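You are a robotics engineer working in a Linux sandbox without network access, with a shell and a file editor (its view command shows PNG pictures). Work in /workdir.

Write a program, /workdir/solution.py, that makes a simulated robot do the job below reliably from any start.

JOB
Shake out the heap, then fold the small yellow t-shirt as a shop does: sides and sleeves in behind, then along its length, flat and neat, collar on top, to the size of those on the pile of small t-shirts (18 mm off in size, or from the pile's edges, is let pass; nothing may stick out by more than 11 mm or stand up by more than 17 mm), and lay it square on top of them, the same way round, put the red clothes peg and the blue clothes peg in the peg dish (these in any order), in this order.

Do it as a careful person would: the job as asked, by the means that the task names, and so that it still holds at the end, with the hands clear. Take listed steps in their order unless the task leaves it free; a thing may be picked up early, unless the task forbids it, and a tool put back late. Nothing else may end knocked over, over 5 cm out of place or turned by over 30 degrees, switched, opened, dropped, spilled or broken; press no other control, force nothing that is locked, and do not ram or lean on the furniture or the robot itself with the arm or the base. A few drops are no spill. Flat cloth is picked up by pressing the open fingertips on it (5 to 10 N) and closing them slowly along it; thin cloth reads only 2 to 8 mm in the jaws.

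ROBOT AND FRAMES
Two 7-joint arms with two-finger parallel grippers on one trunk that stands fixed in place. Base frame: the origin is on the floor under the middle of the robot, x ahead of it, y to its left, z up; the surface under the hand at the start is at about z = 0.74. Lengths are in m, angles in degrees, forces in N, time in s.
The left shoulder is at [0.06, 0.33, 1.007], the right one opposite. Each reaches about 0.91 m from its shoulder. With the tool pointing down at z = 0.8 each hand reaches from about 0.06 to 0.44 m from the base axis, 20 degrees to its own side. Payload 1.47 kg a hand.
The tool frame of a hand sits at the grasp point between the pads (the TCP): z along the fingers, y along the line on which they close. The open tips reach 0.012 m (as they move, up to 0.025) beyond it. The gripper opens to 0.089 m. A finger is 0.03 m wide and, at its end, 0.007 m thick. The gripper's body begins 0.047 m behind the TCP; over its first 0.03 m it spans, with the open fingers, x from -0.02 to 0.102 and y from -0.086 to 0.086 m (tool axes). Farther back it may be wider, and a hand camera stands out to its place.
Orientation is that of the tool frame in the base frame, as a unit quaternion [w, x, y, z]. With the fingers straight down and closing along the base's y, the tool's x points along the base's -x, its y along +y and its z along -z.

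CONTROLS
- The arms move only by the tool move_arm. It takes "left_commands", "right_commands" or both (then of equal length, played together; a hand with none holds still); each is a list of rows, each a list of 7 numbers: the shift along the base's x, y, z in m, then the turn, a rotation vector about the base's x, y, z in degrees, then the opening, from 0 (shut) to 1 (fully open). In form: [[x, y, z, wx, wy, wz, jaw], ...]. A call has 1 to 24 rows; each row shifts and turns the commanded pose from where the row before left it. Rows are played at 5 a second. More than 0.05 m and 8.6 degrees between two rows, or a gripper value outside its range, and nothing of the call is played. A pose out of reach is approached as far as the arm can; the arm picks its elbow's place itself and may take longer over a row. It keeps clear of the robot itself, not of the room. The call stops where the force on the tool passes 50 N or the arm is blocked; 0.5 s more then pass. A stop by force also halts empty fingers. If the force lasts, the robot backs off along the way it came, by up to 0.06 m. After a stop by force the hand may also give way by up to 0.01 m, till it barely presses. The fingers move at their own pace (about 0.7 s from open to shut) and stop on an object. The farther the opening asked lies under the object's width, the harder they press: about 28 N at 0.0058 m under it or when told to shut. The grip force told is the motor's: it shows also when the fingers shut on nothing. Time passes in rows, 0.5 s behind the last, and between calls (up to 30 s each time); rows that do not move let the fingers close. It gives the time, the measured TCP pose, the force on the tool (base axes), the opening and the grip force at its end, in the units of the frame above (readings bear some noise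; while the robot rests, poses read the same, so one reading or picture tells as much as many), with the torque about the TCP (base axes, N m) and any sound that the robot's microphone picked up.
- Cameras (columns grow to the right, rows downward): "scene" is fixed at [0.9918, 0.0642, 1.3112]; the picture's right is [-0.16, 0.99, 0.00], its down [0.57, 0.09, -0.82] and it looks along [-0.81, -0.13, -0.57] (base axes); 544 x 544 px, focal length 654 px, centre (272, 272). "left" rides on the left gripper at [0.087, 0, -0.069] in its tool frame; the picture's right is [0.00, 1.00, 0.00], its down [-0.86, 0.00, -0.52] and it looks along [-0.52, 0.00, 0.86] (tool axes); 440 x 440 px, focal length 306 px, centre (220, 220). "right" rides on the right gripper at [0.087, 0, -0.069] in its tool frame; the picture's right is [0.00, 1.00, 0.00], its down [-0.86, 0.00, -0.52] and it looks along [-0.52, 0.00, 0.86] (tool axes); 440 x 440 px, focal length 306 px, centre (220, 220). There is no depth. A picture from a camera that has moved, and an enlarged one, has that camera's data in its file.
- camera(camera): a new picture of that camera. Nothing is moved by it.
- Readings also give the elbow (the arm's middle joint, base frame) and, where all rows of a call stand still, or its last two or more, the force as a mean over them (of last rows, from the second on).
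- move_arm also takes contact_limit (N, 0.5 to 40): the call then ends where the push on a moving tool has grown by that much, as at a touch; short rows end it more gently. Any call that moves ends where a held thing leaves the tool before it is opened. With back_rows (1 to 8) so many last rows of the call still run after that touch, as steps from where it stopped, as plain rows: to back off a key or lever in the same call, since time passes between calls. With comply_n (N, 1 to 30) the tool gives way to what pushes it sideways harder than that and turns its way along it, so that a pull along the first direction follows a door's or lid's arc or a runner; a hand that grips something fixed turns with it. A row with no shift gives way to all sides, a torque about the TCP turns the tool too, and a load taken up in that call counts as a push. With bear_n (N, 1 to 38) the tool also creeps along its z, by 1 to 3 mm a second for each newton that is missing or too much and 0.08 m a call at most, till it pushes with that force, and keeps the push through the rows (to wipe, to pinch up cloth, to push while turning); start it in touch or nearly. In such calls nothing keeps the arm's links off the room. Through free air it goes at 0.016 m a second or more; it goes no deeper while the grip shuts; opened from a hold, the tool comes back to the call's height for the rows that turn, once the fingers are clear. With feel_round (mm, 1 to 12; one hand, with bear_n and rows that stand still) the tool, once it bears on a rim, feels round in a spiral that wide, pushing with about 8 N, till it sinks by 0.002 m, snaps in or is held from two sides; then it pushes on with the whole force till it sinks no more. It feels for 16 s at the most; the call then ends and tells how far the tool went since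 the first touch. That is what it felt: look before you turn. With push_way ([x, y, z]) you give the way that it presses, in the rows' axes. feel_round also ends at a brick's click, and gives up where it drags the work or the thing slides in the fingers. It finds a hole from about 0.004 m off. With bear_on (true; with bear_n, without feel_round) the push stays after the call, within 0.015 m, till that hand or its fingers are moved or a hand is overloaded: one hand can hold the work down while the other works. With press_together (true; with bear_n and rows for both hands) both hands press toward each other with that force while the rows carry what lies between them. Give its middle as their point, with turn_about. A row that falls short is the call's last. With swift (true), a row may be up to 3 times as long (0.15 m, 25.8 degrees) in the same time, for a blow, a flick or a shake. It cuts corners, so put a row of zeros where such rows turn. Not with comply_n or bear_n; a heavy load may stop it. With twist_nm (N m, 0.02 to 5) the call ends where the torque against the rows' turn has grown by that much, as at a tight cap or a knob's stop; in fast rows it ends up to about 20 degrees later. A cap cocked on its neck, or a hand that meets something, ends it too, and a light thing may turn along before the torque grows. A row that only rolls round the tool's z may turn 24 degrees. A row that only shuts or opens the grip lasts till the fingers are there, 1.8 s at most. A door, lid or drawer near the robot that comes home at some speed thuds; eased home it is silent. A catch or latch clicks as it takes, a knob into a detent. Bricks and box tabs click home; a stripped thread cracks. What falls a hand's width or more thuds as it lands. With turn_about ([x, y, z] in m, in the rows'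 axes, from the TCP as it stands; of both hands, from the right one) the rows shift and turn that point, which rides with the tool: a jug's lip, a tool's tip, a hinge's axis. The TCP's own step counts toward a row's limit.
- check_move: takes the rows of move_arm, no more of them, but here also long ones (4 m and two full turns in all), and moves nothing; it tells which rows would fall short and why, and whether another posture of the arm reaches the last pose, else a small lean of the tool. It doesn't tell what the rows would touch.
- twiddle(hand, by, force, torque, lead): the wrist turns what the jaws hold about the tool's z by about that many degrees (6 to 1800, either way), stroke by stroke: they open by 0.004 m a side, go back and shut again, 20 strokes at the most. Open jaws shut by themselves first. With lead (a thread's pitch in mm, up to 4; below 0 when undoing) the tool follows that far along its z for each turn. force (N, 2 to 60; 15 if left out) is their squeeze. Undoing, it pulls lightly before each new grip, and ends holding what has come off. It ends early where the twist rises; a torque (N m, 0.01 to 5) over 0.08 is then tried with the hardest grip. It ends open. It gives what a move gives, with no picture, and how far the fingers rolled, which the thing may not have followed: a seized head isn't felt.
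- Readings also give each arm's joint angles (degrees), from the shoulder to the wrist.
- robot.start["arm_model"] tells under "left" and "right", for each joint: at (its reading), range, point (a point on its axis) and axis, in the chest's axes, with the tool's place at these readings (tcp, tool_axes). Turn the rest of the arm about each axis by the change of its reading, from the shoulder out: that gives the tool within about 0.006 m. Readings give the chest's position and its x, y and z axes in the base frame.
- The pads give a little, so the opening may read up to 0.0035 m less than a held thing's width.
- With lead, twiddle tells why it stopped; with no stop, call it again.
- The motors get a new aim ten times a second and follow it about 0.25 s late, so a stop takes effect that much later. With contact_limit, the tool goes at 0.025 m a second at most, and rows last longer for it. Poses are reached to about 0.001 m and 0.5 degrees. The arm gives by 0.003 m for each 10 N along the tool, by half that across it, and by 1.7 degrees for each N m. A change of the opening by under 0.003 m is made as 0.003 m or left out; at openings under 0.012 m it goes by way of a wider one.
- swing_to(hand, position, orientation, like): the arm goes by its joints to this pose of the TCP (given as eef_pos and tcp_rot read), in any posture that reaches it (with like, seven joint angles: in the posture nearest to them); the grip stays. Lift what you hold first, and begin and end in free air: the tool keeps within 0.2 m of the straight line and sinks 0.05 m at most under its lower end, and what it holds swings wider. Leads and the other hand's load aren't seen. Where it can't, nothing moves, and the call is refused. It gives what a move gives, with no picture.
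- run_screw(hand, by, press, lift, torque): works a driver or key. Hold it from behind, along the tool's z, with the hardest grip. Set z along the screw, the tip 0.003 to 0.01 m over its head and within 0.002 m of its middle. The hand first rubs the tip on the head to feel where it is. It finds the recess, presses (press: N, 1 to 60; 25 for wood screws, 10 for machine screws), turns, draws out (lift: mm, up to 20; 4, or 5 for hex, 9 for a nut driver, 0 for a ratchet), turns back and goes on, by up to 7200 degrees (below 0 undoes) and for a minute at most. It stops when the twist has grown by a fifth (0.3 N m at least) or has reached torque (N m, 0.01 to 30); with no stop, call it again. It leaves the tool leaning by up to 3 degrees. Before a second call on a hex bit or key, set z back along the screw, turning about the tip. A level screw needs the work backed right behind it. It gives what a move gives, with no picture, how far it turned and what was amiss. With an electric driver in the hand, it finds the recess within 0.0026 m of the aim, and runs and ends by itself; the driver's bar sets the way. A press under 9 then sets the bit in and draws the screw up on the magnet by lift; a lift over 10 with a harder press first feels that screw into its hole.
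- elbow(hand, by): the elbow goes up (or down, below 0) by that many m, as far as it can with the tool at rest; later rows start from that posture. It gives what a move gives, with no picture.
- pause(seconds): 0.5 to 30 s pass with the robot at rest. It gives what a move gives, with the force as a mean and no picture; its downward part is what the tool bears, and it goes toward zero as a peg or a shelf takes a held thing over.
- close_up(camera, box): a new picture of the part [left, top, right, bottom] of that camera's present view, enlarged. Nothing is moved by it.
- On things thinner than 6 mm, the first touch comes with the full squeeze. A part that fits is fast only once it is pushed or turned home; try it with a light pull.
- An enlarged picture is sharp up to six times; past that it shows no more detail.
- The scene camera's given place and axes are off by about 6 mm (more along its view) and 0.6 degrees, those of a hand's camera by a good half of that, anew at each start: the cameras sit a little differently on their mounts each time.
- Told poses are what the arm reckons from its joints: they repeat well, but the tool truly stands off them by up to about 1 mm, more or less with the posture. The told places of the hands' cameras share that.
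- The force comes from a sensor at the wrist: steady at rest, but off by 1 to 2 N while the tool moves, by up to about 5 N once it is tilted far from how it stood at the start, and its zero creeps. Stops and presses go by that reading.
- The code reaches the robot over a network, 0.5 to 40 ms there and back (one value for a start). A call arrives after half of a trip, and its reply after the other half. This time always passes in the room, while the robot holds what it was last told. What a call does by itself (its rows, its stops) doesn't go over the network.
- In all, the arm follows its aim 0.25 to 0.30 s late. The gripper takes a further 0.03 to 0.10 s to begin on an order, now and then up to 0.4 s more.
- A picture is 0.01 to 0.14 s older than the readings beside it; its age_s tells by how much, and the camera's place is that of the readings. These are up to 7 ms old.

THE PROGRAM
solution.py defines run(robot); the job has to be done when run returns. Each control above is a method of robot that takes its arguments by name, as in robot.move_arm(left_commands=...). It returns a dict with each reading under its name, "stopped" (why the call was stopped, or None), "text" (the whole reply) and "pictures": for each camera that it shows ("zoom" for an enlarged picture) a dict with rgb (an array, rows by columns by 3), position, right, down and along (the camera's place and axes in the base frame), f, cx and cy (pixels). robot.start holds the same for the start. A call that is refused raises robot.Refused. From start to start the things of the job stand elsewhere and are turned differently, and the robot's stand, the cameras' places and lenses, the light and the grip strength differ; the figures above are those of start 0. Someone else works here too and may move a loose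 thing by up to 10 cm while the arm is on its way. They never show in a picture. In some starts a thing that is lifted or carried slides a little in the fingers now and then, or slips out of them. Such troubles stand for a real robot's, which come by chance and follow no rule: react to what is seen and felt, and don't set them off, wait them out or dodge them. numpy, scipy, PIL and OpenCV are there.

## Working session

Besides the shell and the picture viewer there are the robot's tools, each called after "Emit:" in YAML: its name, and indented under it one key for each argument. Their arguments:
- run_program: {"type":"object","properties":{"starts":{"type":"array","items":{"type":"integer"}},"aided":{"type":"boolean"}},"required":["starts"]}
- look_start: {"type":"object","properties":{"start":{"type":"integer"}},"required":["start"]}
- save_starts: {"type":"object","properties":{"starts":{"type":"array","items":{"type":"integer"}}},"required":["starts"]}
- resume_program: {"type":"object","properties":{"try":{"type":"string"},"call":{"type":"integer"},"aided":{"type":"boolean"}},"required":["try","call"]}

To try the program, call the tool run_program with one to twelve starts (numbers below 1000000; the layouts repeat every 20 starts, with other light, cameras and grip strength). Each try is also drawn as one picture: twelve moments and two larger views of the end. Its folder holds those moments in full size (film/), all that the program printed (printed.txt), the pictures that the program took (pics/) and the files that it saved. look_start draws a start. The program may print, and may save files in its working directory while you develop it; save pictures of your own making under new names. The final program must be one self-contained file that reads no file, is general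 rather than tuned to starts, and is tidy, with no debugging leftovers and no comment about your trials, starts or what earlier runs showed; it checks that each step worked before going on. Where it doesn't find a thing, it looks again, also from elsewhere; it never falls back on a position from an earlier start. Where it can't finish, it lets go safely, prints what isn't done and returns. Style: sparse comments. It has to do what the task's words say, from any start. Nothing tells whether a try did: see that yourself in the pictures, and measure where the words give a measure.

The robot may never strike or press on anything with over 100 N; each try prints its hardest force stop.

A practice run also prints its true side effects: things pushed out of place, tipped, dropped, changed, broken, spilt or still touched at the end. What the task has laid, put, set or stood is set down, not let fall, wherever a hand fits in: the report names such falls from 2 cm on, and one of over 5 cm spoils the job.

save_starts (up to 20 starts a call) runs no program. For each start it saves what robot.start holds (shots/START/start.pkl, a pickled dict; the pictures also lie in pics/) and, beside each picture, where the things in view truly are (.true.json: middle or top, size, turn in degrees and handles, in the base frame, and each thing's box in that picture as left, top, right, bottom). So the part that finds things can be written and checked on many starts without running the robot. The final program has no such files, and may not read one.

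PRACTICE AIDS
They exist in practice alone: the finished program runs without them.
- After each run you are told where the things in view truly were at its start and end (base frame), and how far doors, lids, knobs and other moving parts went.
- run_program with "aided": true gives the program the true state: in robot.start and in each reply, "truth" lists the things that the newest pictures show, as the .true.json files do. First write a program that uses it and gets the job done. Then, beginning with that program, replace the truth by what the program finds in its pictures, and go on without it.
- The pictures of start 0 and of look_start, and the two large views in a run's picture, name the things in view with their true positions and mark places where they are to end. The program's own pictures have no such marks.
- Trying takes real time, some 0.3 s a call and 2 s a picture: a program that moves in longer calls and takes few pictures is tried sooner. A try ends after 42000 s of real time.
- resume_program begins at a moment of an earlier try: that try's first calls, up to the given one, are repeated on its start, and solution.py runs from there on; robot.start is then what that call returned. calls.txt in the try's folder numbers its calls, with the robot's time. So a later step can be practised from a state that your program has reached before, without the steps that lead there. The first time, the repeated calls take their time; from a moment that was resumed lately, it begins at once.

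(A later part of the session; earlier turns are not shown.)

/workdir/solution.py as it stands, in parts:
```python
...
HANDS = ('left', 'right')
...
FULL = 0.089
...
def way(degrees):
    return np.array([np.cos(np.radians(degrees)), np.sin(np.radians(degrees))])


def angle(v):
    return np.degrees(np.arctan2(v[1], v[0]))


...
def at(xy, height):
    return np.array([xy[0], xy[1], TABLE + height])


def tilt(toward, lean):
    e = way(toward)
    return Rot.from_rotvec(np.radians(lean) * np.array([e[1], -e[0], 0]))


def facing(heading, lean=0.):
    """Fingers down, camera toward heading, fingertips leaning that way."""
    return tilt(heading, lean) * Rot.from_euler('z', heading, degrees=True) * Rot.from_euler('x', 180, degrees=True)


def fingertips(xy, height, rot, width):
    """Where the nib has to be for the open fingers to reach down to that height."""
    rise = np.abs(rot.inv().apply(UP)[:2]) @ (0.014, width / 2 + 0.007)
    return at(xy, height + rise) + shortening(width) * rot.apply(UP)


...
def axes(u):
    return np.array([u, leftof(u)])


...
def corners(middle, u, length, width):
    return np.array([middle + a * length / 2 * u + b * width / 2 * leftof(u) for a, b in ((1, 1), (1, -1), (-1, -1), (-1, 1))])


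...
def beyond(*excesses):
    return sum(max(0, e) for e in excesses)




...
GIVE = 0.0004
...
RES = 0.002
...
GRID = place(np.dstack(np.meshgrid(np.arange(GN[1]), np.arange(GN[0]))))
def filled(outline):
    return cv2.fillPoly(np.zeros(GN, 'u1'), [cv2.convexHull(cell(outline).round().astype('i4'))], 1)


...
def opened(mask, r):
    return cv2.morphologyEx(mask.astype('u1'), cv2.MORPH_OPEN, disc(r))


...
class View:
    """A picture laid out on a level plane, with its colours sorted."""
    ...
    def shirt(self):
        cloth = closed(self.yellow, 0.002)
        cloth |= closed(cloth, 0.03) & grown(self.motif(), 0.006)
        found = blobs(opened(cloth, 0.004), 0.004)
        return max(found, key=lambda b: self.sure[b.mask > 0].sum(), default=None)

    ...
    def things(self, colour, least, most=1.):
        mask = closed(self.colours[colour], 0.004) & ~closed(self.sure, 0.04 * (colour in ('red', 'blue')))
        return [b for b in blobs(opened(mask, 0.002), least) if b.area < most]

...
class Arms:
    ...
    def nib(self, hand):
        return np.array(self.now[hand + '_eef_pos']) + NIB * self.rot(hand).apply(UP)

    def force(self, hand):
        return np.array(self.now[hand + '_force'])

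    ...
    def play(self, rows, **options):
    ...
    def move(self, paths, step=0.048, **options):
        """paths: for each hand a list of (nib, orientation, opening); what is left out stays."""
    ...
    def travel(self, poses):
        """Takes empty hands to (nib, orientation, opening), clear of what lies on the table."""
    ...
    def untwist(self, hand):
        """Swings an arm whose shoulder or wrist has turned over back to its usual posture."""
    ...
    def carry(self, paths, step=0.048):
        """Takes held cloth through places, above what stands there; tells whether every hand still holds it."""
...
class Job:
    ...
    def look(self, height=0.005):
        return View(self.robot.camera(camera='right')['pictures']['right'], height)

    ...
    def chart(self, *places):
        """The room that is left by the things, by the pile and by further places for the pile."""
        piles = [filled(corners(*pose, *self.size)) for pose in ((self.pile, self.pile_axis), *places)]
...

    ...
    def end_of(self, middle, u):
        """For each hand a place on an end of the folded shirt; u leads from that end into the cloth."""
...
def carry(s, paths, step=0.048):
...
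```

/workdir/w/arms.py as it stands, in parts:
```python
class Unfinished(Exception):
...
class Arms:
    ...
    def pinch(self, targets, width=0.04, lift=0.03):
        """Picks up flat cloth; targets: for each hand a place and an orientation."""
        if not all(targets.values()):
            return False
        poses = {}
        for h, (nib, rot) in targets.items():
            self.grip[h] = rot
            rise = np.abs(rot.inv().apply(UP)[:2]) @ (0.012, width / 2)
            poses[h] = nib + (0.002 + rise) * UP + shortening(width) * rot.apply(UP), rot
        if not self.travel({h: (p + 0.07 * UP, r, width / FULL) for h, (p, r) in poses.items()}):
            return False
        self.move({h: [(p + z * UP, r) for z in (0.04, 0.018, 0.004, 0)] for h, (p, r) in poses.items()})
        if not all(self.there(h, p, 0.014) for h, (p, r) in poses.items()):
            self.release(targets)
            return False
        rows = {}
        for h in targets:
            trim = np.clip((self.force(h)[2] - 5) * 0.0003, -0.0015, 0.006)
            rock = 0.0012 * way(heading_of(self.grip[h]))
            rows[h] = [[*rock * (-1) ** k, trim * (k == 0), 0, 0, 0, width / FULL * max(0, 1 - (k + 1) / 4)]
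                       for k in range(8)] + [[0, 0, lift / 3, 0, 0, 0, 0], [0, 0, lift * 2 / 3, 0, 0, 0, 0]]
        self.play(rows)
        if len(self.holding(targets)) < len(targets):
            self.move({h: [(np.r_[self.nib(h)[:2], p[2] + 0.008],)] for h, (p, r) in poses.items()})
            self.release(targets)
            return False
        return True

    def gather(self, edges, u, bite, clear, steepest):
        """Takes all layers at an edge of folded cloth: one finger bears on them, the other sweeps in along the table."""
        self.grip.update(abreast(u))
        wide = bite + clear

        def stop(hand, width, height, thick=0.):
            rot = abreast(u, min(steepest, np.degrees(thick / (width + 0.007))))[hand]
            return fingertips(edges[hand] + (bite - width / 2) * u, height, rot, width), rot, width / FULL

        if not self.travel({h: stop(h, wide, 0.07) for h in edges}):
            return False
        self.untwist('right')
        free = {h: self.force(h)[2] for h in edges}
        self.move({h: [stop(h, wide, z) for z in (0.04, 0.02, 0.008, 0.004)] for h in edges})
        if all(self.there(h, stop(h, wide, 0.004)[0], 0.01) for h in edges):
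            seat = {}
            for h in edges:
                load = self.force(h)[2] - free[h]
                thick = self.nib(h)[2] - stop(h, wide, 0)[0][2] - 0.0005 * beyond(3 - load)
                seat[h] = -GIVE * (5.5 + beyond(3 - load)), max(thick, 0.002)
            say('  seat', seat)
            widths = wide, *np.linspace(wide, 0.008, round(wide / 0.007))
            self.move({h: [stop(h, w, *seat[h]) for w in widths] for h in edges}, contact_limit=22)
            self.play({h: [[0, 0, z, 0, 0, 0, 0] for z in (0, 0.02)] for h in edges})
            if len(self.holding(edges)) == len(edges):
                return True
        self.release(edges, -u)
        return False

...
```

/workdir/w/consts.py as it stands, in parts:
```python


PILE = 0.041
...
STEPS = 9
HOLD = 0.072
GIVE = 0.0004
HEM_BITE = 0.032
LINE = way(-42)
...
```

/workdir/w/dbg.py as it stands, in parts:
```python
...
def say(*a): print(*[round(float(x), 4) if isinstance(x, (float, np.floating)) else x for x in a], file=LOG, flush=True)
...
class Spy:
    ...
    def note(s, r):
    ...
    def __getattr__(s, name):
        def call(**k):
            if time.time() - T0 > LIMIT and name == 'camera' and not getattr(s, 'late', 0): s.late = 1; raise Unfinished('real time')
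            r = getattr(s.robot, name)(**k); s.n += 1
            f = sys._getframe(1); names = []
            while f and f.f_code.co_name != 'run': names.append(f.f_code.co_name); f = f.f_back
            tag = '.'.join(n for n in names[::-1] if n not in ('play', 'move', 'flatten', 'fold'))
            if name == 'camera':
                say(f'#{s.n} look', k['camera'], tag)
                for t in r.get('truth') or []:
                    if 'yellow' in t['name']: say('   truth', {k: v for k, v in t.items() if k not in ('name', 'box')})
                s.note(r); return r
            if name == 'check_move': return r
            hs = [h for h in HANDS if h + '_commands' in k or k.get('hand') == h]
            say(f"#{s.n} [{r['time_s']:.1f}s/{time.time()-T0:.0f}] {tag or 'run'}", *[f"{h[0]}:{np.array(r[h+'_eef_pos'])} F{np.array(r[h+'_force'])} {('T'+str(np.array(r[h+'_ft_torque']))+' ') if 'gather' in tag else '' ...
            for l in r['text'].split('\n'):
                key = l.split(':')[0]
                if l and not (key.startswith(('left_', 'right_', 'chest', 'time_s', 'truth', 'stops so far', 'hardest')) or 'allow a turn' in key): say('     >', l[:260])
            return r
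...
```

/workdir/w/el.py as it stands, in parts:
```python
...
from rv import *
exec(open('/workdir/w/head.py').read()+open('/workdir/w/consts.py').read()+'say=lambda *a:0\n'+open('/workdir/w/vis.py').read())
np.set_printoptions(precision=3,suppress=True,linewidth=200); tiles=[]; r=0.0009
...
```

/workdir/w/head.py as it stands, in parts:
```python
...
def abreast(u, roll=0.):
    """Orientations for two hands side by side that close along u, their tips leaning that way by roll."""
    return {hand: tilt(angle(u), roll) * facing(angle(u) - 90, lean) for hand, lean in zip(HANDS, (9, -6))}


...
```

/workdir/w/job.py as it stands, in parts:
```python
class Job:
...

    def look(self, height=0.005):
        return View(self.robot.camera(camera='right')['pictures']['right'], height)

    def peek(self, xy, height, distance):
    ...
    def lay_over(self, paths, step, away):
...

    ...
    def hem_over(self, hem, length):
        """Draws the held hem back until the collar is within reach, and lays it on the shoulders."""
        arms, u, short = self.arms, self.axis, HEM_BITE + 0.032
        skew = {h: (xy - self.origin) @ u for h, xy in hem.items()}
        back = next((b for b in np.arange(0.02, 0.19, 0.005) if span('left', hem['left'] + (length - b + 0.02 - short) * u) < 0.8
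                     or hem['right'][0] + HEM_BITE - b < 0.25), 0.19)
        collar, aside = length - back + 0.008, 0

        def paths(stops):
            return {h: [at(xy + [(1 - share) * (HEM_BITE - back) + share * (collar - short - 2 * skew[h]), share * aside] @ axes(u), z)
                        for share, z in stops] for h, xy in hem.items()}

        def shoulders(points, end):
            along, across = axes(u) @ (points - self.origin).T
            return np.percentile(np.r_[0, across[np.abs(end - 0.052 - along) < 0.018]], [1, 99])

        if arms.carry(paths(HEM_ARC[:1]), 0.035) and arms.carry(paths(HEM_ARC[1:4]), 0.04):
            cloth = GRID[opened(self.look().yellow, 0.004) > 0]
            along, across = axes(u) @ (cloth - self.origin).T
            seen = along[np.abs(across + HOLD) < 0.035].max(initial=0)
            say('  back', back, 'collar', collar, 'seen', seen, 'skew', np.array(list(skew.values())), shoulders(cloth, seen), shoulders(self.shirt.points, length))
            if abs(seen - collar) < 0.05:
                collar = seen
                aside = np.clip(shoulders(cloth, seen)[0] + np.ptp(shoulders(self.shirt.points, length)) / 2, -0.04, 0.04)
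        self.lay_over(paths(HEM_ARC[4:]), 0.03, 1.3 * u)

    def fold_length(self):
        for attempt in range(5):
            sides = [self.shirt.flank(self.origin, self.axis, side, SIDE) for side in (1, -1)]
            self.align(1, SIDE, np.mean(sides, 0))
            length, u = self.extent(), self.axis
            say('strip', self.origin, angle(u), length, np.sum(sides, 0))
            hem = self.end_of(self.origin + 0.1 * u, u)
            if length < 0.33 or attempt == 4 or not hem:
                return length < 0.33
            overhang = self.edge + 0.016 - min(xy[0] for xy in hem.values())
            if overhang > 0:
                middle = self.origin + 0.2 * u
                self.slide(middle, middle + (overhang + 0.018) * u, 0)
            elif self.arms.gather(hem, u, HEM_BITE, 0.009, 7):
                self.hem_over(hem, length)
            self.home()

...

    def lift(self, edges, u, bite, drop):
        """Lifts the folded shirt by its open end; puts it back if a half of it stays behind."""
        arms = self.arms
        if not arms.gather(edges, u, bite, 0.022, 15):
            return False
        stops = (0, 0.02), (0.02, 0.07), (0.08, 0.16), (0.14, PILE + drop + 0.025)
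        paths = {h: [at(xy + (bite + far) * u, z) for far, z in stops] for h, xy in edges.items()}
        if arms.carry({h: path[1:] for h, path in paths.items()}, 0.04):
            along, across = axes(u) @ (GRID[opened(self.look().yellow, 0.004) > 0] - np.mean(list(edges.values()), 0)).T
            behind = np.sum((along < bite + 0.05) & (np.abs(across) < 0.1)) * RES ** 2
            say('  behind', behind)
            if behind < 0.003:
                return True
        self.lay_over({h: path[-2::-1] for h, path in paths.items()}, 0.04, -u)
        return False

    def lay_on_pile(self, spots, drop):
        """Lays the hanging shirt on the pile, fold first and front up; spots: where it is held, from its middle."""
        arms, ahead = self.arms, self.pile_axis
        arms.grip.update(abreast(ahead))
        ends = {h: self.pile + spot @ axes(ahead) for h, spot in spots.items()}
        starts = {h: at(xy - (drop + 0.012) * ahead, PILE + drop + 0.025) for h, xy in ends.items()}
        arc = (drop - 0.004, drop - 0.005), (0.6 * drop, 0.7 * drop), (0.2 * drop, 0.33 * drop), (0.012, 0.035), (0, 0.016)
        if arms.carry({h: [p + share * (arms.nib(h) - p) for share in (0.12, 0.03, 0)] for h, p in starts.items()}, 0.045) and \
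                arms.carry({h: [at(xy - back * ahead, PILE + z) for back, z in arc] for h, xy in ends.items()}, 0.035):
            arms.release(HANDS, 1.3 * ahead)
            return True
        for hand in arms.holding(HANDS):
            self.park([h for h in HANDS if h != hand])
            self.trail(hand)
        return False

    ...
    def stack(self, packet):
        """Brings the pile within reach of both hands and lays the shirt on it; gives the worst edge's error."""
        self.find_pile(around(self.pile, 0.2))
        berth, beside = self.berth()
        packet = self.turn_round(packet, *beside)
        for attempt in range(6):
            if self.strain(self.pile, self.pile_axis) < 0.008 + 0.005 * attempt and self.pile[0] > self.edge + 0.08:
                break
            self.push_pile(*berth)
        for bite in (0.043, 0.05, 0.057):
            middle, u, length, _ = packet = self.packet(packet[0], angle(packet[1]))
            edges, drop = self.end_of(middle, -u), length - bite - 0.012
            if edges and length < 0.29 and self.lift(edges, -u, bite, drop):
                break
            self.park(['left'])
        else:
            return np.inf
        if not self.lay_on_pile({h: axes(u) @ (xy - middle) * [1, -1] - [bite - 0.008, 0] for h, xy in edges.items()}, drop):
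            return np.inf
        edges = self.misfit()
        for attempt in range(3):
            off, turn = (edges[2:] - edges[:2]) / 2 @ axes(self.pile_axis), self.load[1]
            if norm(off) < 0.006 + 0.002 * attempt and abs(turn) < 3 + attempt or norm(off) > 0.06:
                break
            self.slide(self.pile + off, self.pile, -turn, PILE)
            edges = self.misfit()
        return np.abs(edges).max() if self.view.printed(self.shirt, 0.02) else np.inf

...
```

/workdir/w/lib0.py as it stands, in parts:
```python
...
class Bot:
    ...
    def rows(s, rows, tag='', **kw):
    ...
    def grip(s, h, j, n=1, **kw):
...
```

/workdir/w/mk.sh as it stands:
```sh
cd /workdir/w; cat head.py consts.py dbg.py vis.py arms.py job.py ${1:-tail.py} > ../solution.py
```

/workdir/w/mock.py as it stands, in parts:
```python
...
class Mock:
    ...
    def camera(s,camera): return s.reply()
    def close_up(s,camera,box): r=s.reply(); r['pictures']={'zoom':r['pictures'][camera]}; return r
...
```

```bash
cd /workdir/w; cat > x2.py <<'E'

def setup(robot):
    j = Job(robot); j.edge = 0.406; j.base = np.array([0.438, -0.28]); j.bearing = way(0)
    j.pile, j.pile_axis, j.size = np.array([0.524, -0.442]), way(30.85), np.array([0.248, 0.216])
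    j.pile_home = np.array([0.608, -0.65]), 2.82
    j.rest['left'][0][:] = 0.56, j.base[1] + 0.44, 1.02; j.rest['right'][0][:2] = j.base + [0.05, -0.03]
    j.things[0.1] |= filled(corners(np.array([0.905, 0.065]), way(-113), 0.26, 0.2))
    j.view = j.look(0.012); j.note(j.view); j.arms.room = j.chart(); j.shirt = j.view.shirt()
    return j

def gather2(self, edges, u, bite, clear, steepest, leans, force, peep=()):
    wide = bite + clear
    self.grip.update({h: facing(angle(u) - 90, l) for h, l in zip(HANDS, leans)})
    def stop(hand, width, height, thick=0.):
        rot = tilt(angle(u), min(steepest, np.degrees(thick / (width + 0.007)))) * self.grip[hand]
        return fingertips(edges[hand] + (bite - width / 2) * u, height, rot, width), rot, width / FULL
    self.travel({h: stop(h, wide, 0.07) for h in edges})
    self.untwist('right')
    free = {h: self.force(h)[2] for h in edges}
    self.move({h: [stop(h, wide, z) for z in (0.04, 0.02, 0.008, 0.004)] for h in edges})
    seat = {}
    for h in edges:
        load = self.force(h)[2] - free[h]
        thick = self.nib(h)[2] - stop(h, wide, 0)[0][2] - 0.0005 * beyond(3 - load)
        seat[h] = -GIVE * ((2 if force else 5.5) + beyond(3 - load)), max(thick, 0.002)
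    say('  seat', seat)
    widths = [wide] * (3 if force else 1) + list(np.linspace(wide, 0.008, round(wide / 0.007)))
    opt = dict(bear_n=force) if force else dict(contact_limit=22)
    cuts = [0, *peep, len(widths)]
    for a, b in zip(cuts, cuts[1:]):
        self.move({h: [stop(h, w, seat[h][0] * (a == 0), seat[h][1]) for w in widths[a:b]] for h in edges}, **opt)
        if peep:
            for c in HANDS: self.robot.close_up(camera=c, box=[120, 170, 320, 370])
    self.play({h: [[0, 0, z, 0, 0, 0, 0] for z in (0.0005, 0.001, 0.001, 0.0175)] for h in edges})

def early(j, edges, u, bite, far=0.04, z=0.05):
    j.arms.carry({h: [at(xy + (bite + far) * u, z)] for h, xy in edges.items()}, 0.04)
    for c in HANDS:
        along, across = axes(u) @ (GRID[opened(View(j.robot.camera(camera=c)['pictures'][c]).yellow, 0.004) > 0] - np.mean(list(edges.values()), 0)).T
        say('  early', c, [round(np.sum((along < bite + d) & (np.abs(across) < 0.12)) * RES ** 2 * 1e4, 1) for d in (-0.02, -0.01, 0, 0.01)], j.arms.now[c + '_width'])

def run(robot):
    global HOLD
    j = setup(Spy(robot)); middle, u = np.array([0.569, -0.15]), way(-148.8)
    HOLD = V['hold']; edges = j.end_of(middle, -u); bite = V['bite']
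    gather2(j.arms, edges, -u, bite, 0.022, V['steep'], V['leans'], V['force'], V.get('peep', ()))
    early(j, edges, -u, bite)
    print(open('log.txt').read())
E
cat > xv.sh <<'E'
cd /workdir/w; echo "V = dict($1)" > xv.py; sh mk.sh "xv.py ${2:-x2.py}"; python3 -m py_compile ../solution.py
E
sed -i "s/if name == 'check_move': return r/if name in ('check_move', 'close_up'): return r/" dbg.py
sh xv.sh "hold=0.072, bite=0.043, steep=15, leans=(9,-6), force=0, peep=(2,5,7)"
```

```text
(no output)
```

Emit:
resume_program:
  try: "027_start805"
  call: 132
  aided: true

```text
start 805: the program ran to its end; ended at 264 s after 19 calls; force stops 0; side effects: small pile was pushed out of place; boat tee is still touched; picture: runs/028_start805/film.png
truly, at the start (base frame, m): small yellow t-shirt middle [0.643, -0.314, 0.776], its own corners (two of the hem, then the upper outer ends) [[0.726, -0.323, 0.742], [0.634, -0.34, 0.742], [0.625, -0.213, 0.741], [0.7, -0.388, 0.741]], the middle of its top edge [0.547, -0.251, 0.742], 17% lying open; red clothes peg middle [0.467, 0.004, 0.745], turned -74.0 degrees; peg dish top [0.692, 0.014, 0.744], turned 162.0 degrees; blue clothes peg middle [0.521, 0.035, 0.745], turned -94.0 degrees; peg dish middle [0.692, 0.014, 0.754], turned 162.0 degrees
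truly, at the end (base frame, m): small yellow t-shirt middle [0.587, -0.139, 0.757], its own corners (two of the hem, then the upper outer ends) [[0.527, -0.178, 0.781], [0.566, -0.206, 0.791], [0.609, -0.203, 0.753], [0.539, -0.125, 0.755]], the middle of its top edge [0.517, -0.196, 0.785], 23% lying open; peg dish top [0.692, 0.014, 0.744], turned 162.0 degrees; blue clothes peg middle [0.521, 0.035, 0.745], turned -94.0 degrees; small folded green t-shirt middle [0.522, -0.44, 0.771], turned -58.0 degrees; small folded blue t-shirt middle [0.524, -0.446, 0.75], turned -61.0 degrees; peg dish middle [0.692, 0.014, 0.754], turned 162.0 degrees; small linen hamper middle [0.905, 0.065, 0.785], turned -113.0 degrees
truly, parts that move: catalogue drawer l slides from 0 (shut) to 264 (open) mm: 0 at the start, 0 to 0 on the way, 0 at the end; catalogue drawer k slides from 0 (shut) to 264 (open) mm: 0 at the start, 0 to 0 on the way, 0 at the end; catalogue drawer p slides from 0 (shut) to 264 (open) mm: 0 at the start, 0 to 0 on the way, 0 at the end; catalogue drawer o slides from 0 (shut) to 264 (open) mm: 0 at the start, 0 to 0 on the way, 0 at the end
[ 0.15 -0.13  0.04] w0.0652 J[ 31  38  23 104 -23  33   8] r:[ 0.518 -0.268  0.767] F[-0.1  0.2  3.7] T[ 0.03 -0.09  0.01] w0.0652 J[-16  21  21 128  -4  34  66]
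  seat {'left': (-0.0022, np.float64(0.006268209281539372)), 'right': (-0.0022, np.float64(0.00586688641679789))}
#4 [251.5s/3660] gather2 l:[ 0.433 -0.145  0.765] F[-0.9  0.9  6.5] T[ 0.13 -0.12  0.03] w0.0655 J[ 36  38  18 104 -28  32  13] r:[ 0.516 -0.269  0.764] F[0.1 0.7 7.1] T[-0.12 -0.02  0.02] w0.0652 J[-18  20  23 132  -1  28  63]
#7 [252.7s/3696] gather2 l:[ 0.438 -0.141  0.768] F[-0.9 -1.8  5.4] T[ 0.04 -0.04  0.  ] w0.0435 J[ 37  37  17 104 -29  33  14] r:[ 0.523 -0.265  0.768] F[-2.9 -1.2  9.3] T[-0.2   0.12 -0.05] w0.0435 J[-19  20  24 132   1  27  61]
#10 [253.7s/3728] gather2 l:[ 0.446 -0.136  0.77 ] F[-1.3 -1.6  5.6] T[0.08 0.01 0.01] w0.0289 J[ 39  36  15 104 -32  33  16] r:[ 0.528 -0.262  0.769] F[-3.7 -0.6  8.3] T[-0.21  0.15 -0.05] w0.0296 J[-20  20  26 133   3  23  59]
#13 [255.4s/3785] gather2 l:[ 0.452 -0.132  0.77 ] F[-1.8 -2.2  7.1] T[ 0.11 -0.05  0.03] w0.008 J[ 42  36  11 104 -37  34  21] r:[ 0.538 -0.255  0.768] F[-1.1  0.5  8.7] T[-0.01  0.03  0.  ] w0.0061 J[-25  21  30 136   8  15  53]
#16 [262.1s/4003] gather2 l:[ 0.454 -0.129  0.785] F[-0.1 -0.8  0.6] T[0.08 0.02 0.02] w0.0021 J[ 42  34  12 104 -36  36  19] r:[ 0.536 -0.255  0.785] F[ 0.2  0.8 -0.3] T[-0.08  0.05  0.  ] w0.0044 J[-28  19  33 136   7  18  54]
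#17 [263.8s/4058] early.carry l:[ 0.495 -0.107  0.814] F[ 0.  -0.4  0.1] w0.0021 J[ 24  35  24 101 -17  39  -4] r:[ 0.579 -0.232  0.814] F[-0.1  0.6 -0.2] w0.0044 J[-13  26  24 112  -6  46  71]
#18 look left early
   truth {'centre': [0.587, -0.139, 0.757], 'corners': [[0.73, -0.164, 0.755], [0.615, 0.002, 0.749], [0.467, -0.1, 0.764], [0.586, -0.254, 0.774]], 'top_z': 0.811, 'own_corners': [[0.527, -0.178, 0.781], [0.566, -0.206, 0.791], [0.609, -0.203, 0.753], [0.539, -0.125, 0.755]], 'lies_open': 0.23, 'neck': [0.517, -0.196, 0.785]}
  early left [np.float64(7.6), np.float64(16.0), np.float64(28.1), np.float64(42.8)] 0.0021
#19 look right early
   truth {'centre': [0.587, -0.139, 0.757], 'corners': [[0.73, -0.164, 0.755], [0.615, 0.002, 0.749], [0.467, -0.1, 0.764], [0.586, -0.254, 0.774]], 'top_z': 0.811, 'own_corners': [[0.527, -0.178, 0.781], [0.566, -0.206, 0.791], [0.609, -0.203, 0.753], [0.539, -0.125, 0.755]], 'lies_open': 0.23, 'neck': [0.517, -0.196, 0.785]}
  early right [np.float64(0.0), np.float64(0.0), np.float64(0.0), np.float64(0.0)] 0.0044
```

```bash
cd /workdir; ls runs/028_start805/pics | head -40; cat > w/xs.py <<'E'
import sys,glob,cv2,numpy as np
size=int(sys.argv[2]); rows=[]
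for r in sys.argv[1].split(','):
    fs=sorted(glob.glob(f'/workdir/runs/{r}_start*/pics/*.png')); fs=eval(sys.argv[3]) if len(sys.argv)>3 else fs
    row=[]
    for f in fs:
        im=cv2.resize(cv2.imread(f),(size,size),interpolation=cv2.INTER_AREA); cv2.putText(im,r+' '+f.split('/')[-1][:-4],(4,14),0,0.5,(255,0,0),1); row.append(im)
    rows+=row
n=int(sys.argv[4]) if len(sys.argv)>4 else 4; rows+=[rows[0]*0]*(-len(rows)%n)
cv2.imwrite('/workdir/w/a.png',np.vstack([np.hstack(rows[i:i+n]) for i in range(0,len(rows),n)]))
E
rm -f w/a.png; python3 w/xs.py 028 380 "fs[-10::2]+fs[-9::2]" 5
```

```text
164_right.json
164_right.png
165_right.json
165_right.png
169_zoom.json
169_zoom.png
170_zoom.json
170_zoom.png
172_zoom.json
172_zoom.png
173_zoom.json
173_zoom.png
175_zoom.json
175_zoom.png
176_zoom.json
176_zoom.png
178_zoom.json
178_zoom.png
179_zoom.json
179_zoom.png
183_left.json
183_left.png
184_right.json
184_right.png
```

View /workdir/w/a.png

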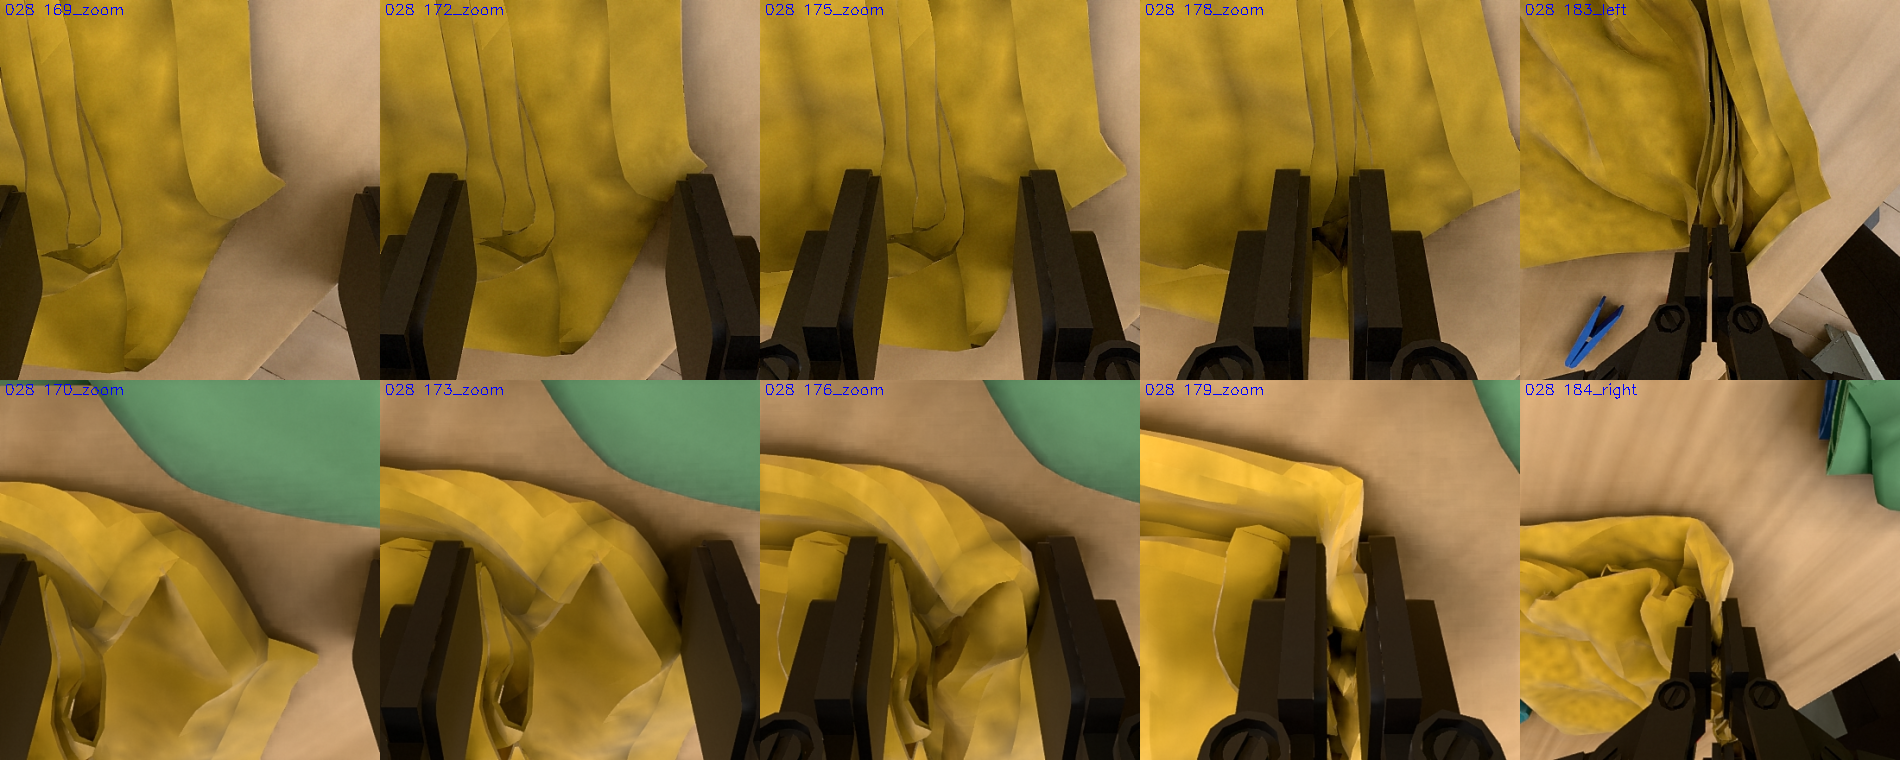

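```bash
cd /workdir; sed -i "s/    print(open('log.txt').read())//" w/x2.py; sh w/xv.sh "hold=0.072, bite=0.05, steep=15, leans=(9,-6), force=14, peep=(4,7)"; cat > w/xl.sh <<'E'
cd /workdir; grep -vE "truth|look|thing" runs/$1_start*/log.txt | sed 's/np.float64//g; s/\(\.[0-9][0-9][0-9][0-9]\)[0-9]*/\1/g; s/ J\[[^]]*\]//g; s/  */ /g' | cut -c1-230; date
E
```

```text
(no output)
```

Emit:
resume_program:
  try: "027_start805"
  call: 132

```text
start 805: the program ran to its end; ended at 258 s after 16 calls; force stops 0; side effects: small pile was pushed out of place; boat tee is still touched; picture: runs/029_start805/film.png
truly, at the start (base frame, m): small yellow t-shirt middle [0.643, -0.314, 0.776], its own corners (two of the hem, then the upper outer ends) [[0.726, -0.323, 0.742], [0.634, -0.34, 0.742], [0.625, -0.213, 0.741], [0.7, -0.388, 0.741]], the middle of its top edge [0.547, -0.251, 0.742], 17% lying open; red clothes peg middle [0.467, 0.004, 0.745], turned -74.0 degrees; peg dish top [0.692, 0.014, 0.744], turned 162.0 degrees; blue clothes peg middle [0.521, 0.035, 0.745], turned -94.0 degrees; peg dish middle [0.692, 0.014, 0.754], turned 162.0 degrees
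truly, at the end (base frame, m): small yellow t-shirt middle [0.591, -0.134, 0.759], its own corners (two of the hem, then the upper outer ends) [[0.539, -0.164, 0.792], [0.571, -0.203, 0.803], [0.613, -0.201, 0.755], [0.545, -0.119, 0.756]], the middle of its top edge [0.53, -0.169, 0.788], 21% lying open; red clothes peg middle [0.467, 0.004, 0.745], turned -74.0 degrees; peg dish top [0.692, 0.014, 0.744], turned 162.0 degrees; blue clothes peg middle [0.521, 0.035, 0.745], turned -94.0 degrees; small folded green t-shirt middle [0.522, -0.44, 0.771], turned -58.0 degrees; peg dish middle [0.692, 0.014, 0.754], turned 162.0 degrees; small folded blue t-shirt middle [0.524, -0.446, 0.75], turned -61.0 degrees; small linen hamper middle [0.905, 0.065, 0.785], turned -113.0 degrees
```

```bash
cd /workdir; sh w/xl.sh 029; rm -f w/a.png; python3 w/xs.py 029 380 "fs[-8::2]+fs[-7::2]" 4
```

```text
#2 [249.2s/10] gather2.travel l:[ 0.437 -0.142 0.831] F[-0.4 -0.1 0. ] T[ 0. -0.06 0. ] w0.072 r:[ 0.52 -0.267 0.83 ] F[ 0. 0.3 -0.1] T[-0.03 0. 0. ] w0.0716
#3 [250.5s/42] gather2 l:[ 0.439 -0.142 0.766] F[-0.5 0.6 3.9] T[ 0.11 -0.12 0.03] w0.0724 r:[ 0.521 -0.266 0.765] F[0.2 0.5 4.2] T[ 0.04 -0.08 0.03] w0.0724
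 seat {'left': (-0.0008, (0.0063)), 'right': (-0.0008, (0.0062))}
#4 [251.8s/87] gather2 l:[ 0.436 -0.145 0.762] F[-3.4 4. 13. ] T[ 0.22 -0.04 -0.01] w0.0739 r:[ 0.52 -0.266 0.762] F[-2.2 0.7 15.2] T[-0.31 0.07 0.06] w0.0739
#7 [253.0s/136] gather2 l:[ 0.441 -0.141 0.767] F[-4. -2.4 10. ] T[0.05 0.14 0. ] w0.0521 r:[ 0.525 -0.264 0.767] F[-4.8 -2.1 14.7] T[-0.32 0.21 0.01] w0.0524
#10 [254.7s/211] gather2 l:[ 0.461 -0.13 0.769] F[-3.2 -2.9 14.2] T[ 0.08 -0.05 0.02] w0.0112 r:[ 0.543 -0.252 0.769] F[-3.3 -0.9 13.1] T[ 0.01 -0.02 -0.01] w0.0101
#13 [256.4s/283] gather2 l:[ 0.461 -0.123 0.779] F[ 0.2 -1.4 0.8] T[0.04 0. 0.01] w0.0068 r:[ 0.541 -0.252 0.782] F[ 0.5 1.3 -0.1] T[-0.06 0.12 0. ] w0.0068
#14 [258.2s/369] early.carry l:[ 0.501 -0.103 0.813] F[ 0.1 -0.7 0.2] w0.0065 r:[ 0.585 -0.228 0.814] F[-0.5 1.1 -0.3] w0.0068
 early left [(0.0), (0.0), (0.0), (0.2)] 0.0065
 early right [(0.0), (0.0), (0.0), (0.0)] 0.0068
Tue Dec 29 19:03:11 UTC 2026
```

View /workdir/w/a.png

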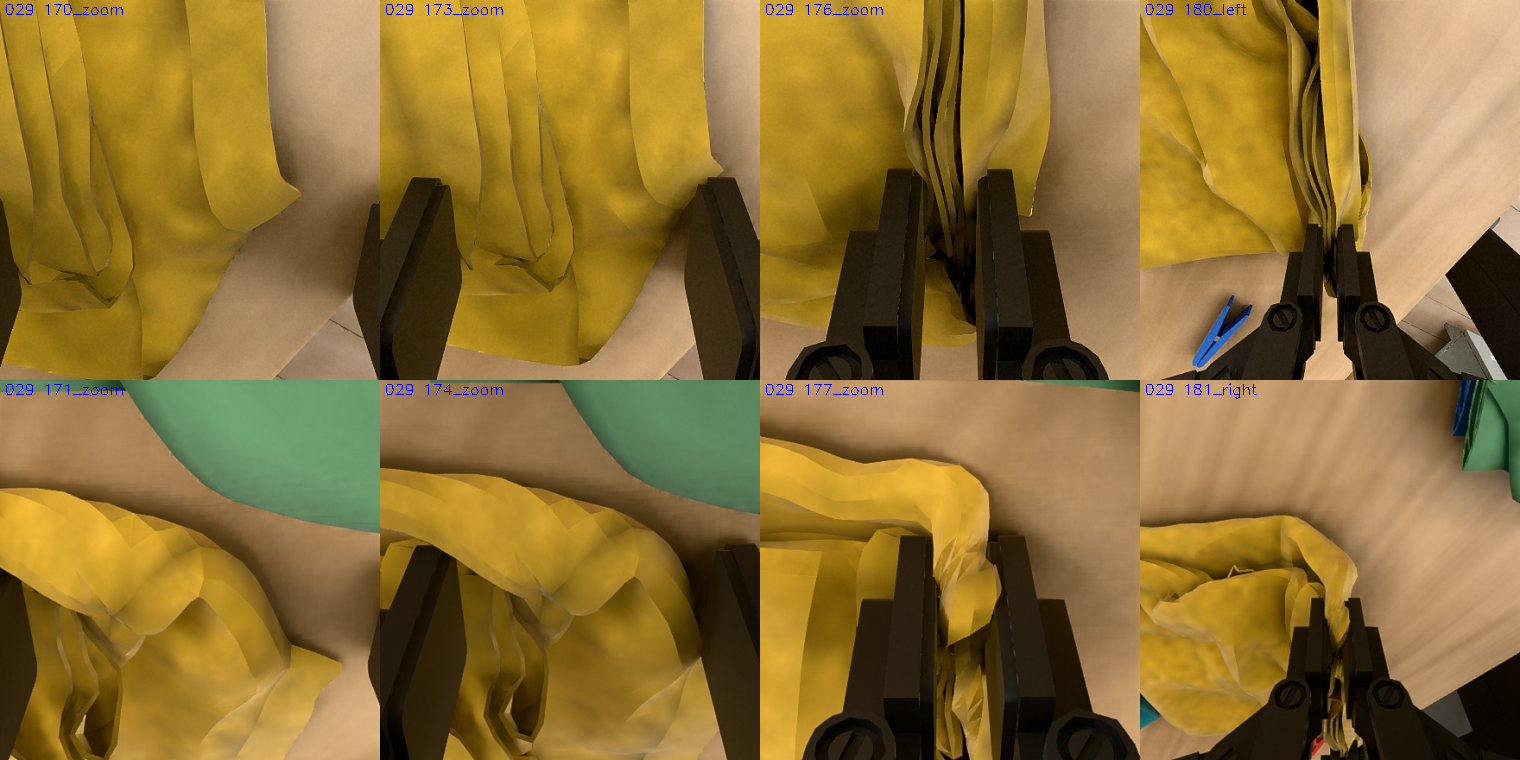

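```bash
cd /workdir/w; python3 - <<'E'
def sub(f,a,b):
    s=open(f).read(); assert s.count(a)==1,(f,a,s.count(a)); open(f,'w').write(s.replace(a,b))
sub('head.py','zip(HANDS, (9, -6))','zip(HANDS, (4, -3))')
sub('consts.py','HOLD = 0.072\n','HOLD = 0.077\n')
sub('consts.py','GIVE = 0.0004\n','')
sub('arms.py','def gather(self, edges, u, bite, clear, steepest):','def gather(self, edges, u, bite, clear, steepest, press):')
sub('arms.py','''            seat = {}
            for h in edges:
                load = self.force(h)[2] - free[h]
                thick = self.nib(h)[2] - stop(h, wide, 0)[0][2] - 0.0005 * beyond(3 - load)
                seat[h] = -GIVE * (5.5 + beyond(3 - load)), max(thick, 0.002)
            say('  seat', seat)
            widths = wide, *np.linspace(wide, 0.008, round(wide / 0.007))
            self.move({h: [stop(h, w, *seat[h]) for w in widths] for h in edges}, contact_limit=22)
            self.play({h: [[0, 0, z, 0, 0, 0, 0] for z in (0, 0.02)] for h in edges})
''','''            thick = {h: max(0.002, self.nib(h)[2] - stop(h, wide, 0)[0][2] - 0.0005 * beyond(3 + free[h] - self.force(h)[2])) for h in edges}
            say('  seat', np.array(list(thick.values())))
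            widths = *[wide] * 4, *np.linspace(wide, 0.008, round(wide / 0.007))
            self.move({h: [stop(h, w, -0.001, thick[h]) for w in widths] for h in edges}, bear_n=press)
            self.play({h: [[0, 0, z, 0, 0, 0, 0] for z in (0.0005, 0.001, 0.001, 0.02)] for h in edges})
''')
sub('arms.py',"trim = np.clip((self.force(h)[2] - 5) * 0.0003, -0.0015, 0.006)","trim = np.interp(self.force(h)[2], (0.8, 1.6, 5, 25), (-0.003, -0.0012, 0, 0.006))")
sub('job.py','HEM_BITE, 0.009, 7)','HEM_BITE, 0.009, 7, 10)')
sub('job.py','HEM_BITE + 0.032','HEM_BITE + 0.026')
sub('job.py','''    def look(self, height=0.005):
        return View(self.robot.camera(camera='right')['pictures']['right'], height)
''','''    def look(self, height=0.005, hand='right'):
        return View(self.robot.camera(camera=hand)['pictures'][hand], height)

    def cloth(self, hand):
        """The places on the table at which a hand's camera sees yellow cloth."""
        return GRID[opened(self.look(hand=hand).yellow, 0.004) > 0]
''')
sub('job.py',"cloth = GRID[opened(self.look().yellow, 0.004) > 0]\n","cloth = self.cloth('right')\n")
s=open('job.py').read(); a=s.index('    def lift('); b=s.index('    def lay_on_pile')
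s=s[:a]+'''    def lift(self, edges, u, bite, drop, least):
        """Lifts the folded shirt by its open end; puts that back if a layer stays behind or a hand holds too few."""
        arms = self.arms

        def paths(*stops):
            return {h: [at(xy + (bite + far) * u, z) for far, z in stops] for h, xy in edges.items()}

        if not arms.gather(edges, u, bite, 0.02, 15, 14):
            return False
        if arms.carry(paths((0.04, 0.05)), 0.04) and min(arms.now[h + '_width'] for h in HANDS) > least:
            along, across = axes(u) @ (np.vstack([self.cloth(h) for h in HANDS]) - np.mean(list(edges.values()), 0)).T
            behind = np.sum((along < bite - 0.005) & (np.abs(across) < 0.11)) * RES ** 2
            say('  behind', behind)
            if behind < 0.0006 and arms.carry(paths((0.08, 0.16), (0.14, PILE + drop + 0.025)), 0.04):
                return True
        self.lay_over(paths((0.015, 0.035), (0, 0.016)), 0.03, -1.3 * u)
        return False

'''+s[b:]
open('job.py','w').write(s)
sub('job.py','for bite in (0.043, 0.05, 0.057):','for bite, least in ((0.05, 0.003), (0.057, 0.003), (0.062, 0)):')
sub('job.py','self.lift(edges, -u, bite, drop):','self.lift(edges, -u, bite, drop, least):')
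E
cat > x3.py <<'E'

def setup(robot):
    j = Job(robot); j.edge = 0.406; j.base = np.array([0.438, -0.28]); j.bearing = way(0)
    j.pile, j.pile_axis, j.size = np.array([0.524, -0.442]), way(30.85), np.array([0.248, 0.216])
    j.pile_home = np.array([0.608, -0.65]), 2.82
    j.rest['left'][0][:] = 0.56, j.base[1] + 0.44, 1.02; j.rest['right'][0][:2] = j.base + [0.05, -0.03]
    j.things[0.1] |= filled(corners(np.array([0.905, 0.065]), way(-113), 0.26, 0.2))
    j.view = j.look(0.012); j.note(j.view); j.arms.room = j.chart(); j.shirt = j.view.shirt()
    return j

def run(robot):
    j = setup(Spy(robot)); middle, u = np.array([0.569, -0.15]), way(-148.8)
    j.find_pile = lambda *a: None; j.berth = lambda: ((j.pile, 30), (0, 0)); j.turn_round = lambda p, *a: p
    if V.get('fail'):
        lift = j.lift; j.lift = lambda e, u, b, d, l: lift(e, u, b, d, 1 if b < 0.051 else l)
    j.slide = lambda *a: say('would slide', a)
    m = j.misfit
    def misfit():
        e = m(); raise Unfinished('end')
    j.misfit = misfit
    try: j.stack((middle, u))
    except Unfinished: pass
    except Exception: say(traceback.format_exc())
E
cd /workdir; sh w/xv.sh "fail=1" x3.py
```

```text
(no output)
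```

Emit:
resume_program:
  try: "027_start805"
  call: 132
  aided: true

```text
start 805: the program ran to its end; ended at 292 s after 26 calls; force stops 0; side effects: small pile was pushed out of place; picture: runs/030_start805/film.png
truly, at the start (base frame, m): small yellow t-shirt middle [0.643, -0.314, 0.776], its own corners (two of the hem, then the upper outer ends) [[0.726, -0.323, 0.742], [0.634, -0.34, 0.742], [0.625, -0.213, 0.741], [0.7, -0.388, 0.741]], the middle of its top edge [0.547, -0.251, 0.742], 17% lying open; red clothes peg middle [0.467, 0.004, 0.745], turned -74.0 degrees; peg dish top [0.692, 0.014, 0.744], turned 162.0 degrees; blue clothes peg middle [0.521, 0.035, 0.745], turned -94.0 degrees; peg dish middle [0.692, 0.014, 0.754], turned 162.0 degrees
truly, at the end (base frame, m): small yellow t-shirt middle [0.52, -0.44, 0.796], its own corners (two of the hem, then the upper outer ends) [[0.605, -0.377, 0.791], [0.627, -0.431, 0.796], [0.565, -0.494, 0.799], [0.515, -0.406, 0.802]], the middle of its top edge [0.621, -0.374, 0.794], 26% lying open; red clothes peg middle [0.467, 0.004, 0.745], turned -74.0 degrees; peg dish top [0.692, 0.014, 0.744], turned 162.0 degrees; blue clothes peg middle [0.521, 0.035, 0.745], turned -94.0 degrees; peg dish middle [0.692, 0.014, 0.754], turned 162.0 degrees
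```

```bash
cd /workdir; sh w/xl.sh 030; grep truth runs/030*/log.txt | tail -1; rm -f w/a.png; python3 w/xs.py 030 440 "fs[1:]" 4
```

```text
packet [ 0.569 -0.15 ] -148.7068 0.2569 0.2086
#3 [249.3s/11] stack.<lambda>.lift.gather.travel l:[ 0.439 -0.138 0.83 ] F[ 0. -0.2 0.2] T[ 0.02 0. -0.01] w0.0699 r:[ 0.525 -0.268 0.829] F[ 0.5 0.3 -0.1] T[-0.04 0.07 0. ] w0.0695
#4 [250.6s/42] stack.<lambda>.lift.gather l:[ 0.439 -0.138 0.766] F[-0.4 1. 4.2] T[ 0.05 -0.17 0.03] w0.0705 r:[ 0.527 -0.267 0.766] F[-0.1 1.2 4.9] T[ 0.08 -0.12 0.04] w0.0705
 seat [0.007 0.007]
#5 [254.0s/202] stack.<lambda>.lift.gather l:[ 0.458 -0.132 0.769] F[-3.8 -1.8 15.8] T[-0.04 -0.08 0.01] w0.0112 r:[ 0.546 -0.257 0.769] F[-3.7 -1.5 15.1] T[ 0.02 -0.05 -0.01] w0.0101
#6 [255.7s/261] stack.<lambda>.lift.gather l:[ 0.459 -0.124 0.78 ] F[ 0.1 -0.9 1.2] T[-0.01 -0.04 0. ] w0.0072 r:[ 0.544 -0.256 0.782] F[0.5 1. 0. ] T[-0.09 0.1 -0.01] w0.0068
#7 [257.5s/317] stack.<lambda>.lift.carry l:[ 0.502 -0.099 0.813] F[ 0. -0.6 0. ] w0.0072 r:[ 0.589 -0.23 0.814] F[-0.2 0.6 -0.2] w0.0068
#8 [259.4s/381] stack.<lambda>.lift.lay_over.carry l:[ 0.467 -0.119 0.781] F[ 1.1 -0.3 2.5] w0.0072 r:[ 0.556 -0.249 0.78 ] F[-0.2 0.4 0.4] w0.0068
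#9 [261.8s/420] stack.<lambda>.lift.lay_over.release l:[ 0.434 -0.14 0.85 ] F[ 0. -0.4 0.1] w0.0272 r:[ 0.521 -0.271 0.851] F[0.1 0.5 0.1] w0.0268
#10 [263.3s/423] stack.park.travel l:[0.559 0.16 1.044] F[ 0.2 -0.1 0.1] w0.0887
#11 [265.4s/426] stack.packet.find.peek.travel r:[ 0.51 -0.15 1.048] F[ 0.4 0.3 -0.1] w0.0887
packet [ 0.571 -0.147] -146.3298 0.2563 0.2096
#13 [267.1s/431] stack.<lambda>.lift.gather.travel l:[ 0.446 -0.136 0.826] F[ 0. 0.2 -0.8] T[-0.05 0. 0.01] w0.0768 r:[ 0.542 -0.261 0.825] F[ 0.1 -0.1 -0.3] T[0. 0.02 0. ] w0.0768
#14 [268.5s/450] stack.<lambda>.lift.gather l:[ 0.449 -0.137 0.764] F[-0.6 0.4 3.3] T[ 0.07 -0.1 0.03] w0.0771 r:[ 0.544 -0.258 0.763] F[ 0. -0.2 2.8] T[ 0.05 -0.06 0. ] w0.0768
 seat [0.007 0.006]
#15 [272.5s/616] stack.<lambda>.lift.gather l:[ 0.469 -0.126 0.769] F[-3. -2.5 14.6] T[ 0.06 -0.08 0.01] w0.0112 r:[ 0.568 -0.245 0.768] F[-3.1 -1. 14.1] T[0.11 0.08 0.03] w0.0116
#16 [274.6s/690] stack.<lambda>.lift.gather l:[ 0.469 -0.12 0.78 ] F[ 0.1 -0.5 0.2] T[ 0.03 -0.02 0. ] w0.0076 r:[ 0.565 -0.244 0.783] F[ 0.4 0.6 -0.1] T[-0.03 0.05 -0.02] w0.008
#17 [276.3s/747] stack.<lambda>.lift.carry l:[ 0.511 -0.093 0.813] F[-0.3 -0.2 0. ] w0.0076 r:[ 0.609 -0.217 0.814] F[ 0.2 1. -0.4] w0.008
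 behind 0.0
#20 [278.5s/824] stack.<lambda>.lift.carry l:[ 0.595 -0.036 1.018] F[-0.4 -0.2 0. ] w0.0076 r:[ 0.688 -0.161 1.018] F[ 0.9 0.9 -0.9] w0.008
#21 [281.5s/923] stack.lay_on_pile.carry l:[ 0.363 -0.43 1.009] F[-0.2 -2.6 -0.4] w0.0076 r:[ 0.441 -0.583 1.017] F[-0.3 2.5 -1. ] w0.008
#22 [284.1s/1018] stack.lay_on_pile.carry l:[ 0.536 -0.33 0.82 ] F[-0.9 -2.3 1.8] w0.0076 r:[ 0.613 -0.481 0.822] F[-1.3 1.5 2.2] w0.008
#23 [286.4s/1079] stack.lay_on_pile.release l:[ 0.571 -0.309 0.887] F[-0.6 -1. 0.4] w0.0268 r:[ 0.647 -0.46 0.889] F[ 0.3 0.7 -0.2] w0.026
#24 [288.7s/1086] stack.misfit.misfit.park.travel l:[0.56 0.159 1.046] F[0.2 0.3 0.1] w0.0887
#25 [291.6s/1094] stack.misfit.misfit.packet.find.peek.travel r:[ 0.466 -0.442 1.09 ] F[ 0.8 0.3 -0.4] w0.0887
packet [ 0.529 -0.44 ] 27.9847 0.248 0.2064
RESULT [-0.002 -0.005 0.006 0. ] (array([ 0.005, -0. ]), (-2.8652)) [0.248 0.206]
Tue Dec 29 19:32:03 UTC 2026
   truth {'centre': [0.52, -0.44, 0.796], 'corners': [[0.649, -0.467, 0.815], [0.559, -0.297, 0.798], [0.376, -0.407, 0.787], [0.473, -0.578, 0.786]], 'top_z': 0.824, 'own_corners': [[0.605, -0.377, 0.791], [0.627, -0.431, 0.796], [0.565, -0.494, 0.799], [0.515, -0.406, 0.802]], 'lies_open': 0.26, 'neck': [0.621, -0.374, 0.794]}
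```

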